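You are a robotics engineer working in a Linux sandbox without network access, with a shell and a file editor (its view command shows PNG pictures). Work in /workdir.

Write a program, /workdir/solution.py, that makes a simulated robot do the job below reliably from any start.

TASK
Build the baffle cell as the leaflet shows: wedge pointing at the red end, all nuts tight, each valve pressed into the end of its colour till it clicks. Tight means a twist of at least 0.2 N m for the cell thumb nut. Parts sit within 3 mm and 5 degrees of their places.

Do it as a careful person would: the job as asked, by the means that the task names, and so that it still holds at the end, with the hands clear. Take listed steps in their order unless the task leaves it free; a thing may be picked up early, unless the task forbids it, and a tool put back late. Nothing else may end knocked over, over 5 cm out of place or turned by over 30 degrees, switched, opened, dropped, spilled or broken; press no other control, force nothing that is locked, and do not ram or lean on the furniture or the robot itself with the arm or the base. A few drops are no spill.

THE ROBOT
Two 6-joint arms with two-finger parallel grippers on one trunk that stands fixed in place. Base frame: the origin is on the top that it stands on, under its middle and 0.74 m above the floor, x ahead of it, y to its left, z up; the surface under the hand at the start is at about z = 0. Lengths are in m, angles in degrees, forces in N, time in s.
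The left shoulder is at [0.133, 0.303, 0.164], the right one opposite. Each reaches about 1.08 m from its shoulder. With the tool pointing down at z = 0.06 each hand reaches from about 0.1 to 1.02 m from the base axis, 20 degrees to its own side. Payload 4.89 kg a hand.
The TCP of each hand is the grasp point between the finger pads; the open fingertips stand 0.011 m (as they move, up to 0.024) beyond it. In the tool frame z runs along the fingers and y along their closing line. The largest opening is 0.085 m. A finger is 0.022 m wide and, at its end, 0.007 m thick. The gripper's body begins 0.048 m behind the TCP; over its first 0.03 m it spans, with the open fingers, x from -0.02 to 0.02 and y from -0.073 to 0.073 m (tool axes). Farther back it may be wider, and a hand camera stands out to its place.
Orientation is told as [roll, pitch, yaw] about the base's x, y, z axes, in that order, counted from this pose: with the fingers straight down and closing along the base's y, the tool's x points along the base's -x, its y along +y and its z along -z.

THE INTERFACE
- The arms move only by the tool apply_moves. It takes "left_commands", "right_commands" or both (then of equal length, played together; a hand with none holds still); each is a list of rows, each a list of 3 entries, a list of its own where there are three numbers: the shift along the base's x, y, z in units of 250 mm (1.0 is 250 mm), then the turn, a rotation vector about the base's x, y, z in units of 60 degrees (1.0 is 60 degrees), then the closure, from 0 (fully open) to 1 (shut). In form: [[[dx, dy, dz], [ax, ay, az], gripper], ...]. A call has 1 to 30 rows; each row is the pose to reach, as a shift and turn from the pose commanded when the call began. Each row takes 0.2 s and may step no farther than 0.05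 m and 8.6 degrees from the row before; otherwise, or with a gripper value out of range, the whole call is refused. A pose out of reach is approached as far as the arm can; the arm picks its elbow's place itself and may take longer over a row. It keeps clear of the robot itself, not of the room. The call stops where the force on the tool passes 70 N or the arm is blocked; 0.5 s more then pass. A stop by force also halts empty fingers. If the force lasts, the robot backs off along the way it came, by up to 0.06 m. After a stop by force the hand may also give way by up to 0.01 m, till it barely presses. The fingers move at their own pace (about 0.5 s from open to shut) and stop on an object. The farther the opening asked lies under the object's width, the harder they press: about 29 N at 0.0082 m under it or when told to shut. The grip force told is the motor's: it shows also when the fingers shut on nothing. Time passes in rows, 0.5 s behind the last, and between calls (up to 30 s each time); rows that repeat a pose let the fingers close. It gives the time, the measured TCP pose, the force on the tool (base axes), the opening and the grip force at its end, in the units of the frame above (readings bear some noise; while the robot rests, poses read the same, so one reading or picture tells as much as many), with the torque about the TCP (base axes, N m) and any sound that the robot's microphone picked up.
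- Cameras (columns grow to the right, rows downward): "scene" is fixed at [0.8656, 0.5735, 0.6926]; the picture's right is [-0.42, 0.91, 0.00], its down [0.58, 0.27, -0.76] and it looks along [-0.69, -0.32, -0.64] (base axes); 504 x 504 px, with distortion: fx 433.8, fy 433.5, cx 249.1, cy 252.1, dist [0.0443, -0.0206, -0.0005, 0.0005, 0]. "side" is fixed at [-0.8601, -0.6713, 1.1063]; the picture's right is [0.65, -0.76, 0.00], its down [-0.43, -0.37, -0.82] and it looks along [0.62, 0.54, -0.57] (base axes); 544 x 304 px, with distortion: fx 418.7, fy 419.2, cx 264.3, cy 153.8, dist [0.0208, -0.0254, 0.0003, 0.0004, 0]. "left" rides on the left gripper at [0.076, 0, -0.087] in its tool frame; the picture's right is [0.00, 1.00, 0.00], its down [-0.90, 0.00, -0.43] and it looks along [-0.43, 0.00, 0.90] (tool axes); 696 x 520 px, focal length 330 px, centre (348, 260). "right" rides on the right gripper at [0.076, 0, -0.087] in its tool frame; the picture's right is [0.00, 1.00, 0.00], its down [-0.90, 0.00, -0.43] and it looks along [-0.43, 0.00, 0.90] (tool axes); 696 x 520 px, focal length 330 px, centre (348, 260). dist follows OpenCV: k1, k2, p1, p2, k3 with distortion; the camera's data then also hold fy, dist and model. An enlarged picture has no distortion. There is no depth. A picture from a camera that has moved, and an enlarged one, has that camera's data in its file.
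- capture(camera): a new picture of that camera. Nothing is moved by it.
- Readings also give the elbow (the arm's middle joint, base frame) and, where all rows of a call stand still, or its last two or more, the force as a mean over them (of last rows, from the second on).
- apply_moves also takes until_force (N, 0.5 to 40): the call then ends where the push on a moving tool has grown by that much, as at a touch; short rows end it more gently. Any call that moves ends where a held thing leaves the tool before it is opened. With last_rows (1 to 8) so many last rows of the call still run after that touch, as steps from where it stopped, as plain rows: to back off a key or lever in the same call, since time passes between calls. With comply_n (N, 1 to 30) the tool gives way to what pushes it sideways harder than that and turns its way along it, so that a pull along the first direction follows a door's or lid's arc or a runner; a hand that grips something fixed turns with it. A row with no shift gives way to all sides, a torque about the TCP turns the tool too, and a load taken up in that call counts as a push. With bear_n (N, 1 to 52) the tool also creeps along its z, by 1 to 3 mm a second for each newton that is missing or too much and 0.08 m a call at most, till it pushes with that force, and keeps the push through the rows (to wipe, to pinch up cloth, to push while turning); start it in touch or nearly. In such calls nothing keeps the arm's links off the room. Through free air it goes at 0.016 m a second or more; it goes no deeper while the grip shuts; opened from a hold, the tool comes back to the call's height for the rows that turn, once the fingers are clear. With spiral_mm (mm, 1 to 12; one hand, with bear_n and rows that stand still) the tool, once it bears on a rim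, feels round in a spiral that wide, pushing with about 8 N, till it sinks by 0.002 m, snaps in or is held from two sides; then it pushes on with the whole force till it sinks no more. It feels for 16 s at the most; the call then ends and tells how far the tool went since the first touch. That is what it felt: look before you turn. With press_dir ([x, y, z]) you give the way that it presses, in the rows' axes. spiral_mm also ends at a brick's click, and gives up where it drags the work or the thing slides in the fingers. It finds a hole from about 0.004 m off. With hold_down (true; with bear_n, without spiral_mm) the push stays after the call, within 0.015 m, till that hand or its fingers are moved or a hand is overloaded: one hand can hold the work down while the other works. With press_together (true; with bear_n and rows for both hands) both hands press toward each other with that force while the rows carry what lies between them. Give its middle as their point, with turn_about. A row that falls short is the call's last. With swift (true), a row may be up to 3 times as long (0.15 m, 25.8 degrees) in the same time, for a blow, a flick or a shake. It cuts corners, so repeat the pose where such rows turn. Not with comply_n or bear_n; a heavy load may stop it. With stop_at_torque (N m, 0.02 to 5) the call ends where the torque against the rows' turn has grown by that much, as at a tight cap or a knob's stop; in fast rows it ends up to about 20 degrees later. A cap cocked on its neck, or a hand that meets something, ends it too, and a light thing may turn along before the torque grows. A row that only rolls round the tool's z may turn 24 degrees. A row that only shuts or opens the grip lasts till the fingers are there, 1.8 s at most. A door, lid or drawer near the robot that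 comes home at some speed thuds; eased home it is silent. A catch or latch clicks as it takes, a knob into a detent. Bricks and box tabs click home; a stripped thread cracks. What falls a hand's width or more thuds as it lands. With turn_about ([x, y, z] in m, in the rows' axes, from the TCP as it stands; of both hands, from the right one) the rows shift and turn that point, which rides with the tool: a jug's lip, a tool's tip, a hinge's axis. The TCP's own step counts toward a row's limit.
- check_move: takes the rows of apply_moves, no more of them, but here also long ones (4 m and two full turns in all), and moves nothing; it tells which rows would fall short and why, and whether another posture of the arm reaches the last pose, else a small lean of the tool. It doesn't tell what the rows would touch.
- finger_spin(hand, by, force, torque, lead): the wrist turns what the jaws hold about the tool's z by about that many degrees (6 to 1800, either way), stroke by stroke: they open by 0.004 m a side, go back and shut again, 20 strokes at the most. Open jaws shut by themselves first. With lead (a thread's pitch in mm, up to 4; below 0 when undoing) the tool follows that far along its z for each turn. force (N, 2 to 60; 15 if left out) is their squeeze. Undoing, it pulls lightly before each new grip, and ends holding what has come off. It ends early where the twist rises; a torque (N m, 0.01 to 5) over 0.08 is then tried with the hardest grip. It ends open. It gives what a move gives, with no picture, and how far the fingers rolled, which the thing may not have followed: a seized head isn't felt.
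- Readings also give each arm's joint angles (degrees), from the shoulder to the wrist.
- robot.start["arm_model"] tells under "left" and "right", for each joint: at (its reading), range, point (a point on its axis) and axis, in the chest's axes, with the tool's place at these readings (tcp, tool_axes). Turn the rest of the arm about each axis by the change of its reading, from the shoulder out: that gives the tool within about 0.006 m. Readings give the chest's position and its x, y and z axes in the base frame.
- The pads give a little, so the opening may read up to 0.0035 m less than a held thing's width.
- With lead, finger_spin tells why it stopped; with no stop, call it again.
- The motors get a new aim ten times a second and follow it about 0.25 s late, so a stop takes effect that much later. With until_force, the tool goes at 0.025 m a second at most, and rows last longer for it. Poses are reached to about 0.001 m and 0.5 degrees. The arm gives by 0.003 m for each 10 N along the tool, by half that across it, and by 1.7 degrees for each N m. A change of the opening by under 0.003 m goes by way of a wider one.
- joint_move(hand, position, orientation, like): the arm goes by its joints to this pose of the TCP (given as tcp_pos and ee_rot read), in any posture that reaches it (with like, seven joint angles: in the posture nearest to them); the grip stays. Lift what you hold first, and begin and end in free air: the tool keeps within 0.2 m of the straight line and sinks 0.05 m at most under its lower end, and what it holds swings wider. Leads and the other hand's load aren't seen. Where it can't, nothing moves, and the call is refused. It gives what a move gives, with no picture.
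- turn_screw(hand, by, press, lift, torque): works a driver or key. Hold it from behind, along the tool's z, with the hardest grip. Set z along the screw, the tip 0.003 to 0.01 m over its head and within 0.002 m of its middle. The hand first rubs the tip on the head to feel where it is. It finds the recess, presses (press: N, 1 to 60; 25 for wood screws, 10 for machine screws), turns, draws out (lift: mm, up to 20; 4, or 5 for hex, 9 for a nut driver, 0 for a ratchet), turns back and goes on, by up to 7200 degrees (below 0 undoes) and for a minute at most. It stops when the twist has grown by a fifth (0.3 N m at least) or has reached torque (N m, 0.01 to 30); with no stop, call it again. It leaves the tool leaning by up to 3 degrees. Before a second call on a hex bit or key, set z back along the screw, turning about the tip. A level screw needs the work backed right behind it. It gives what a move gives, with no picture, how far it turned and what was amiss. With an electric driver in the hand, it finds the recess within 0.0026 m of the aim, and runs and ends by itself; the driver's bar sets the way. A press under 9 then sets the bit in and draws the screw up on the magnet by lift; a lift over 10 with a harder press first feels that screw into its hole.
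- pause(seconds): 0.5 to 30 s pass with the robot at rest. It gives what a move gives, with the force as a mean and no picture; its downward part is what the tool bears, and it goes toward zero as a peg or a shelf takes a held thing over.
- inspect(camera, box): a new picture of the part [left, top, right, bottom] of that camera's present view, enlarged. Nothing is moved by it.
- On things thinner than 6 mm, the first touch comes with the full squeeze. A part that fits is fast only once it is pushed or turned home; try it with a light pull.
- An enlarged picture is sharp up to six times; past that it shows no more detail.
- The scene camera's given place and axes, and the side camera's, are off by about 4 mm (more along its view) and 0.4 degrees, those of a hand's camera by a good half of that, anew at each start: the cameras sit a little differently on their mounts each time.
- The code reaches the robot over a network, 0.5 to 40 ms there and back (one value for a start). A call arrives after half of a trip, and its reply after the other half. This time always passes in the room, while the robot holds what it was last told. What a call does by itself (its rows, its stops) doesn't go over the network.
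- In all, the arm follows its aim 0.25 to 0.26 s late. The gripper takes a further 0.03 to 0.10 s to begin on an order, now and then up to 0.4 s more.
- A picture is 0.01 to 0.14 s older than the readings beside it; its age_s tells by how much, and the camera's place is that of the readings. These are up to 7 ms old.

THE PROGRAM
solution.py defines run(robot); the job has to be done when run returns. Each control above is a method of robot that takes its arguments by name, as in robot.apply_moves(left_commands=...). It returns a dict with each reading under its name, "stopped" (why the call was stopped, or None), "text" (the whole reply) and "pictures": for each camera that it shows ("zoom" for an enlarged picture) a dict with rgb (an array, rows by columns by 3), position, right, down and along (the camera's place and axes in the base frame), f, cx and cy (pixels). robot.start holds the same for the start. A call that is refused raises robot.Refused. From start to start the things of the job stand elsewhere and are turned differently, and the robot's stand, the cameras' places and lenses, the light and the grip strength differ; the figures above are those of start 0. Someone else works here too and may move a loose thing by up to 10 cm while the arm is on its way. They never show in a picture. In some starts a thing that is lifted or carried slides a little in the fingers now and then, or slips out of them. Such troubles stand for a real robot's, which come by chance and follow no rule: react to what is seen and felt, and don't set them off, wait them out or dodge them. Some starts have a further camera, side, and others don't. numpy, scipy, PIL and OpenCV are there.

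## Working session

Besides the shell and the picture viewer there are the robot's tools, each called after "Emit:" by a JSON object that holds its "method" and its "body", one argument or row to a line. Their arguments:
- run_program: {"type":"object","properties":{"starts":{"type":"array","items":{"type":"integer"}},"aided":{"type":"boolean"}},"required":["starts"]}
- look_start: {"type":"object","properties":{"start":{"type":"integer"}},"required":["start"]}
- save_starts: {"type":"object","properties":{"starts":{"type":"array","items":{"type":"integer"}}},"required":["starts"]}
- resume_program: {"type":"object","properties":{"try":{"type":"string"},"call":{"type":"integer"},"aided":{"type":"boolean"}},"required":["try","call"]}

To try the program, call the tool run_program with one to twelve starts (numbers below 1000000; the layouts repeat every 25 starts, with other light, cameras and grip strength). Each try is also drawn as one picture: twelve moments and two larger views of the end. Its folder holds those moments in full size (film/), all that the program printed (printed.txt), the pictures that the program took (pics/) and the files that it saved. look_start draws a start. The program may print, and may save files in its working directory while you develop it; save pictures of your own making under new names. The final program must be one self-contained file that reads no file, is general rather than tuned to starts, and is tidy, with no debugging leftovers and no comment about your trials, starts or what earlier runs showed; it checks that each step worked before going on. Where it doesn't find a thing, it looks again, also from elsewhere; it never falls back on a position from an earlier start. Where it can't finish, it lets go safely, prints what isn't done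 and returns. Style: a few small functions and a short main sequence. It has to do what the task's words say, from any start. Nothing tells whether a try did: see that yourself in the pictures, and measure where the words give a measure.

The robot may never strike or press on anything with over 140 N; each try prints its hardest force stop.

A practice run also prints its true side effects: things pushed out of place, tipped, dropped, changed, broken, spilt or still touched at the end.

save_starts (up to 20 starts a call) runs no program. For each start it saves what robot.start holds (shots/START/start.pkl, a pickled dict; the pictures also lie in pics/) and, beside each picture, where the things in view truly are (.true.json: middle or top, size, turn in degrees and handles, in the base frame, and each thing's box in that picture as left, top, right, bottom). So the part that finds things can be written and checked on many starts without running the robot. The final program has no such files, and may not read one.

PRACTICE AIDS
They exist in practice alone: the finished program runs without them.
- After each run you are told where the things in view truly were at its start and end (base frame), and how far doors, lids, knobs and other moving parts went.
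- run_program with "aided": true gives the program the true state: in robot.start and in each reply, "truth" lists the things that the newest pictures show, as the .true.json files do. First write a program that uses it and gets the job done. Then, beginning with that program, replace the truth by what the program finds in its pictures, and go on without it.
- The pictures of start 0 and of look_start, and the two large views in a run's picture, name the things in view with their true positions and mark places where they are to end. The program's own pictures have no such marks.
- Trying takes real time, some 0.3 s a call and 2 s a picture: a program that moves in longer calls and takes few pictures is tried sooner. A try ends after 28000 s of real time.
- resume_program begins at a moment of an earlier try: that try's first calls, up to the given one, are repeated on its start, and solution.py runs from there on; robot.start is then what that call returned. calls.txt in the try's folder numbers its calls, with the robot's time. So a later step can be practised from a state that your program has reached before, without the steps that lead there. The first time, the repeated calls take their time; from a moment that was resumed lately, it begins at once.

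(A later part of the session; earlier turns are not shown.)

```bash
cd /workdir; cat src/30_vision.py src/35_plan_view.py
```

```text
# ---------------------------------------------------------------- fitting shapes to pictures

COLOUR_TONES = {"red": (1, -1, 0), "blue": (-1, 0, 1), "green": (-1, 1, 0),
                "yellow": (0.5, 0.5, -1), "orange": (1, 0, -1)}
EDGE_STEP = 0.05                                   # the least change of tone that counts as an edge


def tone_image(rgb, tone):
    """How much each pixel is of a tone. Colours are told apart from shading."""
    rgb = rgb.astype(np.float32)
    if tone in COLOUR_TONES:
        return rgb @ np.float32(COLOUR_TONES[tone]) / (rgb.sum(-1) + 30)
    return np.log(rgb.mean(-1) + 40) * (-0.5 if tone == "dark" else 0.5)


class View:
    """A picture with the pose of its camera, and the things known to stand in its way."""

    def __init__(self, picture, pose, screens=()):
        self.picture, self.pose, self.screens = picture, pose, list(screens)
        self.size, self.images = np.array(picture["rgb"].shape[1::-1]), {}

    def rgb(self):
        return cv2.GaussianBlur(self.picture["rgb"].astype(np.float32), (0, 0), 0.8)

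    def pixels(self, points):
        local = apply(inverse(self.pose), points)
        centre = np.array([self.picture["cx"], self.picture["cy"]]) - 0.5
        return local[..., :2] / np.maximum(local[..., 2:], 1e-3) * self.picture["f"] + centre

    def pixel_size(self, point):
        return np.linalg.norm(point - self.pose[:3, 3]) / self.picture["f"]

    def shows(self, points):
        pixels, eye = self.pixels(points), self.pose[:3, 3]
        shown = ((pixels > 3) & (pixels < self.size - 4)).all(1)
        for shape, pose in self.screens:
            shown[shown] = ~shape.hides(pose, points[shown], eye)
        return shown

    def sample(self, points, tone=None):
        if tone not in self.images:
            self.images[tone] = tone_image(self.rgb, tone) if tone else self.rgb
        return self.look_up(self.images[tone], points)

    def look_up(self, image, points):
        pixels = self.pixels(points).astype(np.float32)
        return cv2.remap(image, pixels[..., 0], pixels[..., 1], cv2.INTER_LINEAR, borderMode=cv2.BORDER_REPLICATE)


def silhouette(shape, pose, view):
    """The visible edge points of a shape: places, directions, outward normals and tones."""
    eye = view.pose[:3, 3]
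    points = apply(pose, shape.edges[:, :3])
    along, face, other = (shape.edges[:, i:i + 3] @ pose[:3, :3].T for i in (3, 6, 9))
    rays = unit(eye - points)
    facing = np.sum([np.sum(normal * rays, 1) > 0 for normal in (face, other)], 0)
    keep = (facing == 1) | (facing == 2) & (shape.tones == "crease")
    keep[keep] = view.shows(points[keep])
    keep[keep] = ~shape.hides(pose, points[keep], eye)
    outward = unit(np.cross(along, rays))
    outward *= np.sign(np.sum(outward * (face + other), 1))[:, None]
    return points[keep], along[keep], outward[keep], shape.tones[keep]


def find_edges(view, points, along, outward, tones, reach):
    """For each edge point: how far outward the picture has its edge, and how clear that is (0 to 1)."""
    if not len(points):
        return np.zeros(0), np.zeros(0)
    step = max(0.7 * view.pixel_size(points.mean(0)), reach / 14)
    count = int(np.ceil(reach / step)) + 1
    steps = np.arange(-count - 2, count + 3) * step
    drops = np.zeros((len(points), 2 * count + 1))
    for tone in set(tones):
        rows = tones == tone
        line = points[rows, None] + outward[rows, None] * steps[:, None]
        profile = np.mean([view.sample(line + along[rows, None] * side * MM, tone)
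                           for side in (-0.5, 0, 0.5)], 0)
        drop = (profile[:, :-4] + profile[:, 1:-3] - profile[:, 3:-1] - profile[:, 4:]) / 2
        drops[rows] = np.abs(drop) if tone in ("edge", "crease") else drop
    steps = steps[2:-2]
    peaks = (drops[:, 1:-1] >= drops[:, :-2]) & (drops[:, 1:-1] > drops[:, 2:])
    merit = np.sqrt(np.maximum(drops, 0)) * np.exp(-0.5 * (steps / max(reach, 2 * step)) ** 2)
    best = np.argmax(merit[:, 1:-1] * peaks, 1) + 1
    rows = np.arange(len(points))
    before, peak, after = (drops[rows, best + i] for i in (-1, 0, 1))
    fraction = np.clip((after - before) / (2 * (2 * peak - before - after) + 1e-9), -0.5, 0.5)
    return steps[best] + fraction * step, np.clip(peak / EDGE_STEP - 0.3, 0, 1) * peaks[rows, best - 1]


def twist_rows(points, outward, origin):
    """How far edges move outward (mm) for each mm of shift and each degree of turn about the origin."""
    return np.c_[outward, np.cross(points - origin, outward) * np.radians(1) / MM]


def solve_robustly(rows, offsets, weights, spread, drift, tolerance):
    """Least squares that ignores stray edges; the sum of drift and result is held to its spread."""
    stiffness = 1 / np.maximum(spread, 1e-4) ** 2
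    change = np.zeros(rows.shape[1])
    for scale in tolerance * np.array([4, 2, 1, 1]):
        trust = weights / (1 + ((offsets - rows @ change) / scale) ** 2) ** 2
        weighted = rows.T * trust
        change = np.linalg.solve(weighted @ rows + np.diag(stiffness), weighted @ offsets - stiffness * drift)
    return change


def narrowing(reach):
    """Search widths from the first reach down to the last."""
    return [*np.geomspace(reach, 0.8 * MM, max(2, int(2.5 * np.log2(reach / (0.5 * MM))))), 0.8 * MM]


def hits(shape, pose, views, within=0.45 * MM):
    """For each visible edge point of a shape, how clearly the pictures show it where it should be."""
    found = []
    for view in views:
        slack = max(within, 1.6 * view.pixel_size(pose[:3, 3]))
        offsets, clarity = find_edges(view, *silhouette(shape, pose, view), 3 * slack)
        found.append(clarity * (np.abs(offsets) < slack))
    return np.concatenate(found)


def match(shape, pose, views):
    """The share of a shape's visible edges that the pictures show."""
    found = hits(shape, pose, views)
    return found.sum() / max(len(found), 20)


def support(shape, pose, views, within=0.45 * MM):
    """How much the pictures speak for a pose; edges that it hides count for nothing."""
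    return np.sum(hits(shape, pose, views, within) - 0.25)


def fit(shape, pose, views, spread, reach, camera_spread=(0,) * 6):
    """Move a shape onto its edges, which lie within a reach of it.

    spread: how free it is along (mm) and about (degrees) each axis. With a camera_spread the views'
    cameras are moved too, all alike in their own axes.
    """
    drift = np.zeros(12)
    for width in narrowing(reach):
        rows, offsets, weights = [], [], []
        for view in views:
            points, along, outward, tones = silhouette(shape, pose, view)
            offset, clarity = find_edges(view, points, along, outward, tones, width)
            rows.append(np.c_[twist_rows(points, outward, pose[:3, 3]),
                              -twist_rows(apply(inverse(view.pose), points), outward @ view.pose[:3, :3], 0)])
            offsets.append(offset / MM)
            weights.append(clarity)
        change = solve_robustly(np.vstack(rows), np.concatenate(offsets), np.concatenate(weights),
                                np.r_[spread, camera_spread], drift, width / MM / 2)
        drift += change
        pose = moved(pose, change[:3] * MM, change[3:6])
        for view in views:
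            view.pose = view.pose @ moved(np.eye(4), change[6:9] * MM, change[9:])
    return pose


def best_fit(shape, guesses, views, spread, reach):
    return max((fit(shape, guess, views, spread, reach) for guess in guesses), key=lambda pose: support(shape, pose, views))
# ---------------------------------------------------------------- finding things on the table

TILE = 3 * MM
GRID = np.stack(np.meshgrid(np.arange(-0.1, 0.7, TILE), np.arange(-0.6, 0.85, TILE), [0.0], indexing="ij"), -1)[:, :, 0]
# Colours are measured from the table's own. Strong ones: hue and its spread (degrees), full saturation.
HUES = {"red": (2, 12, 0.5), "orange": (30, 10, 0.4), "brass": (82, 28, 0.25), "yellow": (81, 8, 0.75),
        "green": (151, 20, 0.35), "blue": (-112, 20, 0.45)}
TINTS = {"table": (0, 0, 0.03), "metal": (-0.06, -0.115, 0.035), "paper": (-0.03, -0.065, 0.03),
         "glass": (-0.042, 0, 0.018)}


def likeness(rgb, tone):
    """How much each pixel is of a tone, from 0 to 1. The table's colour is (1, 1, 1)."""
    light = rgb.mean(-1)
    u, v = (rgb[..., 0] - rgb[..., 1]) / (light + 0.02), (rgb[..., 1] - rgb[..., 2]) / (light + 0.02)
    if tone in HUES:
        hue, spread, full = HUES[tone]
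        strength = np.clip(2 * np.hypot(u, v) / full - 1, 0, 1)
        return strength * np.exp(-0.5 * ((np.degrees(np.arctan2(v, u)) - hue) / spread) ** 2)
    if tone in TINTS:
        tint_u, tint_v, spread = TINTS[tone]
        return np.clip(5 * light - 2.5, 0, 1) * np.exp(-0.5 * ((u - tint_u) ** 2 + (v - tint_v) ** 2) / spread ** 2)
    return np.clip((0.74 - light) / 0.26 if tone == "dark" else (light - 1) / 0.3, 0, 1)


def paint(corners, size, grown=0):
    """The pixels that the hull of some corners covers."""
    canvas = np.zeros(size, np.uint8)
    cv2.fillConvexPoly(canvas, cv2.convexHull(np.int32(np.round(corners * 16))), 1, shift=4)
    return cv2.dilate(canvas, cv2.getStructuringElement(cv2.MORPH_ELLIPSE, (2 * grown + 1, 2 * grown + 1)))


def stencil(corners):
    """A filter that tells how much more lies within an outline than round it."""
    half = int(np.abs(corners[:, :2]).max() / TILE) + 5
    size, fine = 2 * half + 1, (corners[:, 1::-1] / TILE + half) * 3 + 1
    inside, wider = (cv2.resize(np.float32(paint(fine, (3 * size, 3 * size), grown)), (size, size),
                                interpolation=cv2.INTER_AREA) for grown in (0, 9))
    return inside / inside.sum() - 1.4 * (wider - inside) / (wider - inside).sum()


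class PlanView:
    """The table from above, pieced together from some views."""

    def __init__(self, views):
        self.views, self.weights, self.colours, self.maps = views, [], [], {}
        coarse = GRID[2::4, 2::4]
        for view in views:
            shown = np.uint8(view.shows(coarse.reshape(-1, 3))).reshape(coarse.shape[:2])
            shown = cv2.resize(shown, GRID.shape[1::-1], interpolation=cv2.INTER_NEAREST)
            steepness = view.pose[2, 3] / np.linalg.norm(GRID - view.pose[:3, 3], axis=-1)
            weight = np.float32(cv2.erode(shown, np.ones((3, 3))) * steepness ** 3)
            self.weights.append(weight)
            self.colours.append(view.rgb / np.median(view.sample(GRID)[weight > 0.4], 0))
        self.interest = np.clip(0.4 + 2 * cv2.GaussianBlur(self.map("table", 0), (0, 0), 0.03 / TILE), 0, 1)

    def map(self, tone, height):
        if (tone, height) not in self.maps:
            total = sum(weight * view.look_up(likeness(colours, tone), GRID + height * UP)
                        for view, colours, weight in zip(self.views, self.colours, self.weights))
            self.maps[tone, height] = total / (sum(self.weights) + 1e-3)
        return self.maps[tone, height]

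    def claim(self, kind, pose):
        """Paint over a known thing, so that it is not found again."""
        self.maps = {}
        for (view, colours), solid in itertools.product(zip(self.views, self.colours), kind.shape.solids):
            corners = apply(pose, solid.corners)
            if solid.tone and apply(inverse(view.pose), corners)[:, 2].min() > 0:
                colours[paint(view.pixels(corners), colours.shape[:2], 3) > 0] = 1

    def favour(self, place):
        """Think less of what lies far from a place."""
        self.interest *= np.clip((0.8 - np.linalg.norm(GRID - place, axis=-1)) / 0.38, 0, 1)

    def find(self, kind, height, doubted=()):
        """How likely the likeliest pose is for a kind of thing with its underside at a height, and that pose."""
        best = -1, None
        trust = 0.6 ** sum(np.linalg.norm((GRID - place)[..., :2], axis=-1) < 0.025 for place in doubted)
        for angle in kind.turns:
            pose = shift(z=height) @ turn(z=angle)
            scores = trust * np.mean([cv2.filter2D(self.map(tone, round(height + corners[0, 2], 3)) * self.interest, -1,
                                                   stencil(apply(pose, corners)), borderType=cv2.BORDER_REPLICATE)
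                                      for tone, corners in kind.marks], 0)
            place = np.unravel_index(scores.argmax(), scores.shape)
            if scores[place] > best[0]:
                best = scores[place], moved(pose, GRID[place])
        return best
```

```bash
cd /workdir; cat src/40_body.py src/50_arm.py src/60_bench.py
```

```text
# ---------------------------------------------------------------- the robot's own body

DOWN = np.diag([-1.0, 1, -1, 1])                   # the tool's axes with the fingers straight down
CAMERA = shift(0.0757, 0, -0.0872) @ turn(y=-25.5) @ turn(z=90)
FULL_OPENING = 0.085
UPPER_ARM, FOREARM, SHOULDER_ASIDE, WRIST_ASIDE, WRIST_AHEAD, HAND = 0.425, 0.392, 0.138, 0.134, 0.1, 0.242
LINK_RADII = np.repeat([0.063, 0.066, 0.056, 0.06, 0.046, 0.048, 0.048, 0.044], 6)
INNER_LINKS, MOVING_LINKS, WRIST_LINKS = slice(0, 18), slice(12, None), slice(30, None)
TRUNK = Shape([rod(100, 0, 90), box(190, 56, 85, 112, x=-20), Solid(circle(32, 110), circle(32, 900, x=-210))])


def fingertip_reach(opening):
    """How far the fingertips stand beyond the TCP."""
    return 0.0243 - 2.7 * (opening - 0.015) ** 2


@functools.cache
def hand_shape(opening):
    """The gripper in the tool frame, for an opening in whole mm. The camera comes last."""
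    tip, inner = fingertip_reach(opening * MM) / MM, opening / 2
    fingers = [solid for side in (-1, 1) for solid in (
        box(22, 7.5, tip - 38, tip, y=side * (inner + 3.75)),
        box(17, 8, tip - 38, tip - 6, y=side * (inner + 11)),
        box(32, 33, -48, tip - 38, y=side * (inner + 16)))]
    return Shape([*fingers, box(40, 112 + 0.42 * opening, -92, -48), box(96, 76, -150, -78, x=-10),
                  box(42, 32, -118, -78, x=82)])


@functools.cache
def skin(shape):
    """Points spread over the edges of a shape, about 5 mm apart."""
    points = np.vstack([shape.corners] + [solid.edges[:, :3] for solid in shape.solids])
    return points[np.unique(np.round(points / (5 * MM)), axis=0, return_index=True)[1]]


class Posture:
    """Where an arm's links lie for a tool pose, with the elbow up. side: 1 right arm, -1 left."""

    def __init__(self, foot, side, pose):
        fingers = pose[:3, 2]
        wrist = pose[:3, 3] - HAND * fingers
        out = wrist - foot
        self.radius = np.hypot(out[0], out[1])
        heading = np.arctan2(out[1], out[0]) - side * np.arcsin(min(1, WRIST_ASIDE / self.radius))
        ahead = np.array([np.cos(heading), np.sin(heading), 0])
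        aside = side * np.array([-ahead[1], ahead[0], 0])
        self.neck = side * unit(np.cross(fingers, aside))
        self.roll = np.degrees(np.arctan2(self.neck @ pose[:3, 1], -self.neck @ pose[:3, 0]))
        knuckle = wrist - WRIST_AHEAD * self.neck
        forearm_end = knuckle - WRIST_ASIDE * aside
        span = np.linalg.norm(forearm_end - foot)
        cosine = (UPPER_ARM ** 2 + span ** 2 - FOREARM ** 2) / (2 * UPPER_ARM * span)
        rise = np.arctan2((forearm_end - foot)[2], (forearm_end - foot) @ ahead) + np.arccos(np.clip(cosine, -1, 1))
        elbow = foot + UPPER_ARM * (np.cos(rise) * ahead + np.sin(rise) * UP)
        joints = np.array([foot * [1, 1, 0.2], foot, foot + SHOULDER_ASIDE * aside, elbow + SHOULDER_ASIDE * aside,
                           elbow, forearm_end, knuckle, wrist, wrist + 0.13 * fingers])
        shares = np.linspace(0, 1, 6)[:, None]
        self.balls = (joints[:-1, None] * (1 - shares) + joints[1:, None] * shares).reshape(-1, 3)
        self.possible = (self.radius > WRIST_ASIDE + 0.04 and 0.165 < span < 0.8 and abs(self.roll) < 168
                         and abs(heading) < 2.6 and abs(fingers @ aside) < 0.85 and self.neck @ ahead > 0)

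    def distance(self, points, links=slice(None)):
        return (cdist(points, self.balls[links]) - LINK_RADII[links]).min(1)

    def hides(self, pose, points, eye):
        rays, balls = unit(points - eye), apply(pose, self.balls) - eye
        along = np.clip(rays @ balls.T, 0, np.linalg.norm(points - eye, axis=1)[:, None])
        return (np.sum(balls ** 2, 1) - along ** 2 < (1.25 * LINK_RADII) ** 2).any(1)
# ---------------------------------------------------------------- driving an arm

GIVE = 0.0003                                      # how far the arm yields for each newton


class Setback(Exception):
    """A step did not go as it should."""


class Lost(Setback):
    """A thing is not where it was last seen."""


def between(start, end, share):
    offset, rotation = difference(start, end)
    return moved(start, offset * share, rotation * share)


def in_steps(start, poses, length, angle):
    """The straight ways through some poses, cut into steps no longer than a length and an angle."""
    steps = []
    for first, second in zip([start, *poses], poses):
        count = int(np.ceil(max(np.divide(gap(first, second), (length, angle))) - 1e-6))
        steps += [between(first, second, (i + 1) / count) for i in range(count)]
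    return steps


def camera_pose(picture):
    pose = shift(*picture["position"])
    pose[:3, :3] = Rotation.from_matrix(np.c_[picture["right"], picture["down"], picture["along"]]).as_matrix()
    return pose


class Arm:
    """One arm with its gripper and camera. Its poses are told in the frame of its camera's readings."""

    def __init__(self, robot, name):
        self.robot, self.name, self.side = robot, name, 1 if name == "right" else -1
        self.foot = np.add(robot.start["chest position"], robot.start["arm_model"][name]["point"][0])
        self.parked = shift(*(self.foot + [-0.1, self.side * 0.2, 0.3])) @ turn(z=self.side * 90) @ DOWN
        self.mount = np.eye(4)                     # how the camera truly sits, from where it is said to
        self.calibrated = False
        self.bias = np.zeros(3)                    # from the TCP's reading to what the camera's reading implies
        self.closure = 0.0
        self.held, self.load = None, None          # the thing in the hand, and its pose in the tool's frame
        self.sounds = ""
        self.read(robot.start)

    def read(self, reply):
        self.reply = reply
        self.sounds += "".join(line for line in reply["text"].splitlines() if line.startswith("heard"))
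        self.width = reply[f"{self.name}_grip_width"]
        self.pose = shift(*(reply[f"{self.name}_tcp_pos"] + self.bias))
        self.pose[:3, :3] = Rotation.from_euler("xyz", reply[f"{self.name}_ee_rot"], degrees=True).as_matrix()
        self.pose = self.meant = self.pose @ DOWN  # meant: the pose last commanded, as well as it is known
        return reply

    def posture(self, pose):
        return Posture(self.foot, self.side, pose)

    def rows(self, poses):
        rows, last = [], np.zeros(3)
        for pose in poses:
            offset, rotation = difference(self.meant, pose)
            last = min(rotation, rotation - 360 * unit(rotation), key=lambda r: np.linalg.norm(r - last))
            rows.append([(offset / 0.25).tolist(), (last / 60).tolist(), float(self.closure)])
        return {f"{self.name}_commands": rows}

    def play(self, poses, **options):
        """One call through some poses; tells why it was stopped, if it was."""
        stopped = self.read(self.robot.apply_moves(**self.rows(poses), **options))["stopped"]
        if not stopped and gap(self.pose, poses[-1])[0] < 0.003:
            self.meant = between(poses[-1], self.pose, 0.35)  # most of what a move leaves over is chance
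        return stopped

    def reaches(self, poses):
        """Ask the robot whether it can follow some poses from where it stands."""
        poses = poses if len(poses) <= 30 else [poses[i] for i in np.linspace(0, len(poses) - 1, 30).astype(int)]
        try:
            return "fall short" not in self.robot.check_move(**self.rows(poses))["text"]
        except self.robot.Refused:
            return False

    def follow(self, poses, step=0.04, **options):
        """Move through free air and come to rest."""
        goal = poses[-1]
        for _ in range(20):
            steps = in_steps(self.meant, poses, step, 7.5) or [goal]
            steps, poses = steps[:26], steps[26:]
            stopped = self.play(steps + [goal] * (0 if poses else 4), **options)
            short = gap(self.pose, steps[-1])[0]
            if stopped or short > 0.03:
                raise Setback(f"the {self.name} arm {stopped or 'fell short'}")
            if not poses and short < 0.004:
                return
            poses = poses or [goal]
        raise Setback(f"the {self.name} arm fell short")

    def aim(self, target):
        """Come down gently to a pose in short stages, each of which corrects the last."""
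        for height in (0.006, 0.003, 0):
            self.follow([moved(target, height * UP)], step=0.01, until_force=12)

    def feel(self, target, force):
        """Move slowly toward a pose; tells whether a touch ended the move."""
        steps = in_steps(self.meant, [target], max(0.003, gap(self.meant, target)[0] / 26), 3)
        return bool(self.play(steps + [target] * 3, until_force=force))

    def bear_down(self, force, **options):
        self.play([self.meant] * 4, bear_n=force, press_dir=[0, 0, -1], **options)

    def ease(self):
        """Take the weight of the arm off what it rests on."""
        push = self.reply[f"{self.name}_ft_force"][2]
        if push > 4:
            self.play([moved(self.meant, GIVE * push * UP)] * 3)

    def set_opening(self, opening):
        closure = float(np.clip(1 - opening / FULL_OPENING, 0, 1))
        if closure != self.closure:
            self.closure = closure
            self.play([self.meant] * 2)

    def view_at(self, pose, picture=None, screens=()):
        """What the camera sees with the tool at a pose; without a picture, only its field of view."""
        picture = picture or self.robot.start["pictures"][self.name]
        hand = Shape(hand_shape(round(self.width / MM)).solids[:-2])
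        return View(picture, pose @ CAMERA @ self.mount, [(hand, pose), *screens])

    def photograph(self, points=None, screens=()):
        """A picture from where the arm rests: the whole field, or enlarged round some points."""
        if points is None:
            picture = self.robot.capture(camera=self.name)["pictures"][self.name]
        else:
            field = self.view_at(self.pose)
            size = field.size
            pixels = np.clip(field.pixels(points), 0, size)
            half = size * np.clip((np.ptp(pixels, axis=0) / size).max() / 2 + 0.02, 1 / 11, 0.5)
            middle = np.clip((pixels.min(0) + pixels.max(0)) / 2, half, size - half)
            window = np.r_[middle - half, middle + half].astype(int).tolist()
            picture = self.robot.inspect(camera=self.name, box=window)["pictures"]["zoom"]
        pose = camera_pose(picture) @ inverse(CAMERA)
        offset = pose[:3, 3] - self.pose[:3, 3]
        self.bias, self.pose, self.meant = self.bias + offset, pose, moved(self.meant, offset)
        return self.view_at(pose, picture, screens)
# ---------------------------------------------------------------- what stands where, and the free ways between

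LINK_MARGIN = 0.01                                 # the links are known less well than the fingers


@dataclass(eq=False)
class Thing:
    kind: Kind
    pose: np.ndarray
    seat: np.ndarray = None                        # its pose in the cell's frame, once it is fitted


def parting(shape, pose, other, other_pose):
    """About how far two shapes are apart."""
    points, other_points = apply(pose, skin(shape)), apply(other_pose, skin(other))
    rough = max((points.min(0) - other_points.max(0)).max(), (other_points.min(0) - points.max(0)).max())
    if rough > 0.03:
        return rough
    return min(other.distance(other_pose, points).min(), shape.distance(pose, other_points).min())


def crossing(arm, start, end, push):
    """Poses from start to end that skirt the arm's own foot and keep the wrist off its limits."""
    ends = np.array([start[:3, 3], end[:3, 3]])
    radii = np.linalg.norm((ends - arm.foot)[:, :2], axis=1)
    rolls = [arm.posture(pose).roll for pose in (start, end)]
    poses = []
    for share in np.linspace(0, 1, 2 + int((gap(start, end)[0] + push) / 0.03 + np.ptp(rolls) / 7))[1:]:
        weights = np.array([1 - share, share])
        out = (weights @ ends - arm.foot) * [1, 1, 0]
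        outward = max(0, min(weights @ radii, 0.32) + push * np.sin(np.pi * share) - np.linalg.norm(out))
        fingers = unit(weights @ [start[:3, 2], end[:3, 2]])
        pose = moved(DOWN, weights @ ends + outward * unit(out), swing(-UP, fingers))
        poses.append(pose @ turn(z=weights @ rolls - arm.posture(pose).roll))
    return poses


class Bench:
    """The two arms and the things on the table, as last seen."""

    def __init__(self, robot):
        self.robot = robot
        self.arms = [Arm(robot, "left"), Arm(robot, "right")]
        self.cell = Thing(CELL, None)
        self.things = []
        self.misses = []                           # things that a close look did not find where they seemed to be

    def other(self, arm):
        return self.arms[arm is self.arms[0]]

    def obstacles(self, spared=()):
        return [(TRUNK, np.eye(4))] + [(thing.kind.shape, thing.pose) for thing in self.things if thing not in spared]

    def clearance(self, arm, pose, opening, spared=(), load=None, alone=False):
        """The least gap round an arm with its tool at a pose.

        load: a held shape with its pose in the hand. alone: as it would be with the other arm parked.
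        """
        own, idle = arm.posture(pose), self.other(arm)
        if not own.possible:
            return -1
        idle_pose = idle.parked if alone else idle.pose
        other = idle.posture(idle_pose)
        obstacles = [*self.obstacles(spared), (hand_shape(round(FULL_OPENING / MM)), idle_pose)]
        links, radii = own.balls[MOVING_LINKS], LINK_RADII[MOVING_LINKS] + LINK_MARGIN
        gaps = [(own.distance(own.balls[WRIST_LINKS], INNER_LINKS) - LINK_RADII[WRIST_LINKS]).min(),
                (other.distance(links) - radii).min(), (links[:, 2] - radii).min(),
                *[(shape.distance(place, links) - radii).min() for shape, place in obstacles]]
        bodies = [(hand_shape(round(opening / MM)), pose, LINK_MARGIN)]
        for shape, place, margin in bodies + ([(load[0], pose @ load[1], 0)] if load else []):
            points = apply(place, skin(shape))
            gaps += [points[:, 2].min(), own.distance(points, INNER_LINKS).min() - margin,
                     other.distance(points).min() - margin,
                     *[parting(shape, place, *obstacle) for obstacle in obstacles]]
        return min(gaps)

    def routes(self, arm, goal):
        """The clear ways for an arm and what it holds to a tool pose, the plainest first."""
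        def room(pose):
            return self.clearance(arm, pose, arm.width, [arm.held], arm.held and (arm.held.kind.shape, arm.load))

        start = arm.pose
        needed = max(min(0.02, room(start) - 0.003, room(goal) - 0.003), -0.02)
        for back, height, push in itertools.product((0, 0.08), (0, 0.15, 0.24, 0.36, 0.5), (0, 0.1, 0.2)):
            drawn = [pose @ shift(z=-back) for pose in (start, goal)]
            first, last = (moved(pose, UP * max(0, height - pose[2, 3])) for pose in drawn)
            way = [*in_steps(start, [drawn[0], first], 0.03, 9), *crossing(arm, first, last, push),
                   *in_steps(last, [drawn[1], goal], 0.03, 9)]
            if all(room(pose) > needed for pose in way[::3] + way[1::3] + way[2::3]):
                yield way

    def route(self, arm, goal, onward=()):
        """A clear way to a goal that the robot says it can follow, with some poses after it; or None."""
        ways = itertools.islice(self.routes(arm, goal), 3)
        return next((way for way in ways if arm.reaches([*way, *onward])), None)

    def travel(self, arm, goal):
        way = self.route(arm, goal)
        if way is None:
            raise Setback(f"the {arm.name} arm has no free way to {goal[:3, 3].round(2)}")
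        arm.follow(way)

    def park(self, arm):
        """Fold an arm away, high up, with its shoulder turned off the table."""
        if gap(arm.pose, arm.parked)[0] > 0.01:
            self.travel(arm, arm.parked)

    def screens(self, thing):
        """What may stand between a camera and a thing."""
        near = [obstacle for obstacle in self.obstacles([thing])
                if parting(thing.kind.shape, thing.pose, *obstacle) < 0.05]
        return [(arm.posture(arm.pose), np.eye(4)) for arm in self.arms] + near

    def place(self, thing, pose):
        """Note where a thing is. What is fitted to the cell goes with it."""
        thing.pose = pose
        for part in self.things if thing is self.cell else ():
            if part.seat is not None:
                part.pose = pose @ part.seat

    def loose(self, kind):
        return [thing for thing in self.things if thing.kind is kind and thing.seat is None]
```

```bash
cd /workdir; cat src/65_looking.py src/70_plans.py
```

```text
# ---------------------------------------------------------------- looking at things

FLAT = (5, 5, 0, 0, 0, 3)                          # spreads for fit(): sliding on the table, and free
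LOOSE = (8, 8, 4, 4, 4, 15)
RECOGNISED = 0.45                                  # the least match that shows a thing to be there


def surroundings(thing, margin):
    """Points round a thing, for a picture that takes in a margin."""
    corners = apply(thing.pose, thing.kind.shape.corners)
    return np.vstack([corners + margin * np.array(way) for way in itertools.product((-1, 1), (-1, 1), (0,))])


def viewpoints(bench, arm, thing, height):
    """The clear tool poses from which an arm's camera sees a thing from a height."""
    edges, screens = apply(thing.pose, thing.kind.shape.edges[::5, :3]), bench.screens(thing)[2:]
    found = []
    for slant, yaw in itertools.product((0.75, 0.4) if thing.kind in VALVES else (0.33, 0.55), range(0, 360, 30)):
        seen_at = CAMERA[:3, 3] + height * np.array([-slant, 0, 1])
        pose = shift(*edges.mean(0)) @ turn(z=yaw) @ DOWN @ shift(*-seen_at)
        if bench.clearance(arm, pose, arm.width, alone=True) > 0.015:
            view = arm.view_at(pose, screens=[(arm.posture(pose), np.eye(4)), *screens])
            if view.shows(edges).mean() > 0.65:
                found.append(pose)
        if yaw == 330 and len(found) > 5:
            break
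    return found


def walk_round(bench, arm, thing, heights):
    """Bring an arm to rest at one viewpoint for each height, each from another side."""
    bench.park(bench.other(arm))
    arm.set_opening(FULL_OPENING)
    visited = []
    for height in heights:
        def effort(pose):
            novelty = min([gap(pose, earlier)[1] for earlier in visited] + [90])
            return abs(arm.posture(pose).roll - arm.posture(arm.pose).roll) - 4 * novelty

        ways = (bench.route(arm, pose) for pose in sorted(viewpoints(bench, arm, thing, height), key=effort)[:4])
        way = next(filter(None, ways), None)
        if way:
            arm.follow(way)
            visited.append(arm.pose)
            yield


def calibrate(bench, arm):
    """Learn how an arm's camera sits by looking at both ends of the cell from several sides."""
    cell, views = bench.cell, []
    for _ in walk_round(bench, arm, cell, (0.3, 0.22, 0.3, 0.22)):
        for x in (-120, 120):
            views.append(arm.photograph(apply(cell.pose, oblong(70, 120, 25, x)), bench.screens(cell)))
    if len(views) < 6:
        raise Setback(f"the {arm.name} camera has too few views of the cell")
    pose = fit(CELL.shape, cell.pose, views, FLAT, 0.012, camera_spread=(3, 3, 3, 0.4, 0.4, 0.4))
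    if match(CELL.shape, pose, views) < RECOGNISED:
        raise Lost("the cell base is not where it was")
    bench.place(cell, pose)
    arm.mount, arm.calibrated = inverse(camera_pose(views[0].picture)) @ views[0].pose, True


def recognise_valve(shape, guess, views):
    """A valve may stand, lean or lie: its cap tells its axis, and the rest how it is turned about that."""
    def about_cap(pose, *turns):
        poses = [pose @ to_cap @ first @ second @ inverse(to_cap) for first, second in itertools.product(*turns)]
        return [pose for pose in poses if tilt(pose) < 115]

    def best_of(poses):
        poses.sort(key=lambda pose: -support(shape, pose, views, MM))
        return best_fit(shape, poses[:6], views, LOOSE, 0.0015)

    cap, to_cap = Shape(shape.solids[:1]), shift(z=0.05)
    upright = fit(cap, shift(*(guess @ to_cap)[:3, 3]) @ inverse(to_cap), views, (10, 10, 20, 0, 0, 0), 0.012)
    starts = about_cap(upright, [turn(z=heading) for heading in range(0, 360, 45)], [turn(y=50), turn(y=95)])
    pose = best_fit(cap, [upright, *starts], views, (8, 8, 8, 20, 20, 20), 0.004)
    nudges = [turn(x, y) for x in (-5, 0, 5) for y in (-5, 0, 5)]
    pose = best_of(about_cap(pose, [*nudges, *[turn(x=180) @ nudge for nudge in nudges]],
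                             [turn(z=angle) for angle in range(0, 90, 15)]))
    pose = best_of(about_cap(pose, nudges[4:5], [turn(z=angle) for angle in range(0, 360, 10)]))
    return best_of(about_cap(pose, nudges, [turn(z=angle) for angle in range(0, 360, 90)]))


def recognise(kind, guess, views):
    """The pose of a thing that some views show near a guess."""
    if kind is CELL:
        return fit(kind.shape, guess, views, FLAT, 0.012)
    if kind in VALVES:
        pose = recognise_valve(kind.shape, guess, views)
    else:
        turns = range(0, 360, 30) if kind is WEDGE else (0,)
        pose = best_fit(kind.shape, [guess @ turn(z=angle) for angle in turns], views, LOOSE, 0.008)
    if tilt(pose) < 3:
        pose = moved(pose, UP * -pose[2, 3] * (pose[2, 3] < 2 * MM), swing(pose[:3, 2], UP))
        pose = fit(kind.shape, pose, views, FLAT, 0.002)
    return pose


def examine(bench, thing, arms=None):
    """Measure a thing from two sides, with the arm that is better placed for it."""
    def awkwardness(arm):
        parked = gap(arm.pose, arm.parked)[0] < 0.01
        return abs(np.linalg.norm((thing.pose[:3, 3] - arm.foot)[:2]) - 0.55) + 0.25 * parked

    margin = 0.045 if thing.kind in VALVES else 0.015
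    height = 0.26 if thing.kind is CELL else 0.2
    for arm in arms or sorted(bench.arms, key=awkwardness):
        views = [arm.photograph(surroundings(thing, margin), bench.screens(thing))
                 for _ in walk_round(bench, arm, thing, (height, height))]
        if len(views) > 1:
            pose = recognise(thing.kind, thing.pose, views)
            if match(thing.kind.shape, pose, views) > RECOGNISED:
                return bench.place(thing, pose)
    bench.misses.append(Thing(thing.kind, thing.pose))
    raise Lost(f"the {thing.kind.name} is not where it was")


def confirm(bench, arm, thing, spread=FLAT, reach=0.004):
    """Look at a thing from where the arm rests, and follow a small shift of it."""
    shape = thing.kind.shape
    views = [arm.photograph(surroundings(thing, 0.008), bench.screens(thing))]
    pose = fit(shape, thing.pose, views, spread, reach)
    if match(shape, pose, views) < RECOGNISED:
        raise Lost(f"the {thing.kind.name} is not where it was")
    bench.place(thing, pose)


def overview(bench, attempt):
    """The table as both cameras see it from high up; each attempt looks from other places."""
    views = []
    for arm in bench.arms[::-1]:
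        bench.park(bench.other(arm))
        arm.set_opening(FULL_OPENING)
        for y in (0.3, 0.02, -0.27) if arm.side > 0 else (0.62, 0.3, 0):
            x = (0.33, 0.39, 0.27)[attempt % 3]
            bench.travel(arm, shift(x, -arm.side * y, 0.36) @ turn(z=arm.side * 90) @ DOWN)
            screens = [(each.posture(each.pose), np.eye(4)) for each in bench.arms]
            views.append(arm.photograph(screens=[*screens, (TRUNK, np.eye(4))]))
    return PlanView(views)


def note_things(bench, table):
    """Note where the cell and the loose things are in a plan view."""
    bench.place(bench.cell, table.find(CELL, 0)[1])
    table.favour(bench.cell.pose[:3, 3])
    bench.things = [bench.cell] + [thing for thing in bench.things if thing.seat is not None]
    wanted = list(INVENTORY)
    for thing in bench.things:
        table.claim(thing.kind, thing.pose)
        wanted.remove(thing.kind)
    for kind in wanted:
        heights = (0.004, -0.02, -0.04) if kind in VALVES else (0,)
        doubted = [miss.pose[:3, 3] for miss in bench.misses if miss.kind is kind]
        score, pose = max((table.find(kind, height, doubted) for height in heights), key=lambda found: found[0])
        if score > 0.05:
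            bench.things.append(Thing(kind, pose))
            table.claim(kind, pose)


def survey(bench, attempt):
    """Find everything afresh. The valves get a close look at once, as they may stand or lie."""
    note_things(bench, overview(bench, attempt))
    if all(arm.calibrated for arm in bench.arms):
        examine(bench, bench.cell)
    for arm in bench.arms:
        if not arm.calibrated:
            calibrate(bench, arm)
    for valve in bench.loose(RED_VALVE) + bench.loose(BLUE_VALVE):
        with suppress(Lost):
            examine(bench, valve)
# ---------------------------------------------------------------- choosing a hand and a grip

PLAY = 0.012                                       # how much wider than a part the fingers come to it
LIFT, HOVER = 0.015, 0.055                         # a part is lifted straight up, then drawn back to this far off
ENOUGH_ROOM = 0.006
LEANS = (0,), (15, -15, 30, -30), (45, -45, 58, -58)


@dataclass(eq=False)
class Transfer:
    """One way to take a thing to a goal."""
    arm: Arm
    grip: np.ndarray          # the tool's pose in the thing's frame
    width: float
    goal: np.ndarray
    merit: float


def drawn_back(pose):
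    return moved(pose, LIFT * UP) @ shift(z=LIFT - HOVER)


def grip_pose(kind, x, angle, width, lean):
    tips = max(kind.tips, 2 + 11 * np.sin(np.radians(abs(lean))))
    return shift(x * MM, 0, tips * MM) @ turn(z=angle) @ turn(y=lean) @ DOWN @ shift(z=-fingertip_reach(width * MM))


def transfers(bench, thing, pose, goals, grips, leans):
    """The ways to take a thing from a pose to one of some goals with room for the arm, the best first."""
    known = {}

    def merit_at(arm, low, high, opening, load):
        key = arm, opening, (low.round(4) + 0.0).tobytes()
        if key not in known:
            room = functools.partial(bench.clearance, arm, opening=opening, spared=[thing], alone=True)
            known[key] = None
            if room(low) > 0.5 * MM and room(high, load=load) > 2 * MM:
                known[key] = min(room(moved(low, 0.004 * UP)), ENOUGH_ROOM) / MM - abs(arm.posture(low).roll) / 150
        return known[key]

    found = []
    for arm, (x, angle, width), lean in itertools.product(bench.arms, grips, leans):
        grip = grip_pose(thing.kind, x, angle, width, lean)
        load = thing.kind.shape, inverse(grip)
        first = merit_at(arm, pose @ grip, drawn_back(pose @ grip), width * MM + PLAY, load)
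        for goal in goals if first is not None else ():
            second = merit_at(arm, goal @ grip, moved(goal @ grip, HOVER * UP), width * MM + PLAY / 2, load)
            if second is not None:
                effort = abs(lean) / 12 + abs(x) / 60 + gap(arm.pose, pose)[0]
                found.append(Transfer(arm, grip, width * MM, goal, first + second - effort))
    return sorted(found, key=lambda transfer: -transfer.merit)


def choose(bench, thing, goals, grips, lean_sets):
    """The best transfer that the robot itself says it can make, with the way to its start; or None."""
    for leans in lean_sets:
        for transfer in transfers(bench, thing, thing.pose, goals, grips, leans)[:5]:
            arm, start, end = transfer.arm, thing.pose @ transfer.grip, transfer.goal @ transfer.grip
            bench.park(bench.other(arm))
            arm.set_opening(transfer.width + PLAY)
            high = [moved(pose, 0.1 * UP) for pose in (drawn_back(start), end)]
            way = bench.route(arm, drawn_back(start), [start, start, high[0], *crossing(arm, *high, 0), end, end])
            if way:
                return transfer, way
    return None


def free_places(bench, thing):
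    """Poses on the bare table near the cell where a thing could be put, the nearest first."""
    places = [shift(x, bench.cell.pose[1, 3] + y) for x in (0.24, 0.31, 0.38) for y in np.arange(-0.35, 0.26, 0.05)]
    places.sort(key=lambda place: gap(place, thing.pose)[0])
    for place, angle in itertools.product(places, range(0, 360 // min(2, len(thing.kind.alike)), 45)):
        pose = place @ turn(z=angle)
        if all(parting(thing.kind.shape, pose, *obstacle) > 0.025 for obstacle in bench.obstacles([thing])):
            yield pose


def alike_poses(kind, pose):
    return [pose @ turn(z=angle) for angle in kind.alike]


def choose_detour(bench, thing, goals):
    """A transfer to a free place from which a thing is easy to take to its goal, with the way to its start."""
    kind = thing.kind
    handy = (pose for pose in free_places(bench, thing)
             if any(plan.merit > 8 for plan in transfers(bench, thing, pose, goals, kind.grips[:12], (0,))))
    for _ in range(3):
        rests = [pose for rest in itertools.islice(handy, 8) for pose in alike_poses(kind, rest)]
        plan = choose(bench, thing, rests, kind.grips + kind.end_grips, LEANS)
        if plan:
            return plan
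    raise Setback(f"no hand can get at the {kind.name}")


def choose_spin(bench, nut):
    """The arm with the most room to turn all round over a nut, and its grip with the wrist at mid travel."""
    def grip_at(arm, roll):
        grip = grip_pose(NUT, *NUT.grips[0], 0)
        return grip @ turn(z=roll - arm.posture(nut.pose @ grip).roll)

    def merit(arm):
        room = min(bench.clearance(arm, nut.pose @ grip_at(arm, roll), 0.04, [nut, bench.cell], alone=True)
                   for roll in range(-160, 161, 40))
        return min(room, ENOUGH_ROOM) / MM - gap(arm.pose, nut.pose)[0]

    arm = max(bench.arms, key=merit)
    return arm, grip_at(arm, 0)
```

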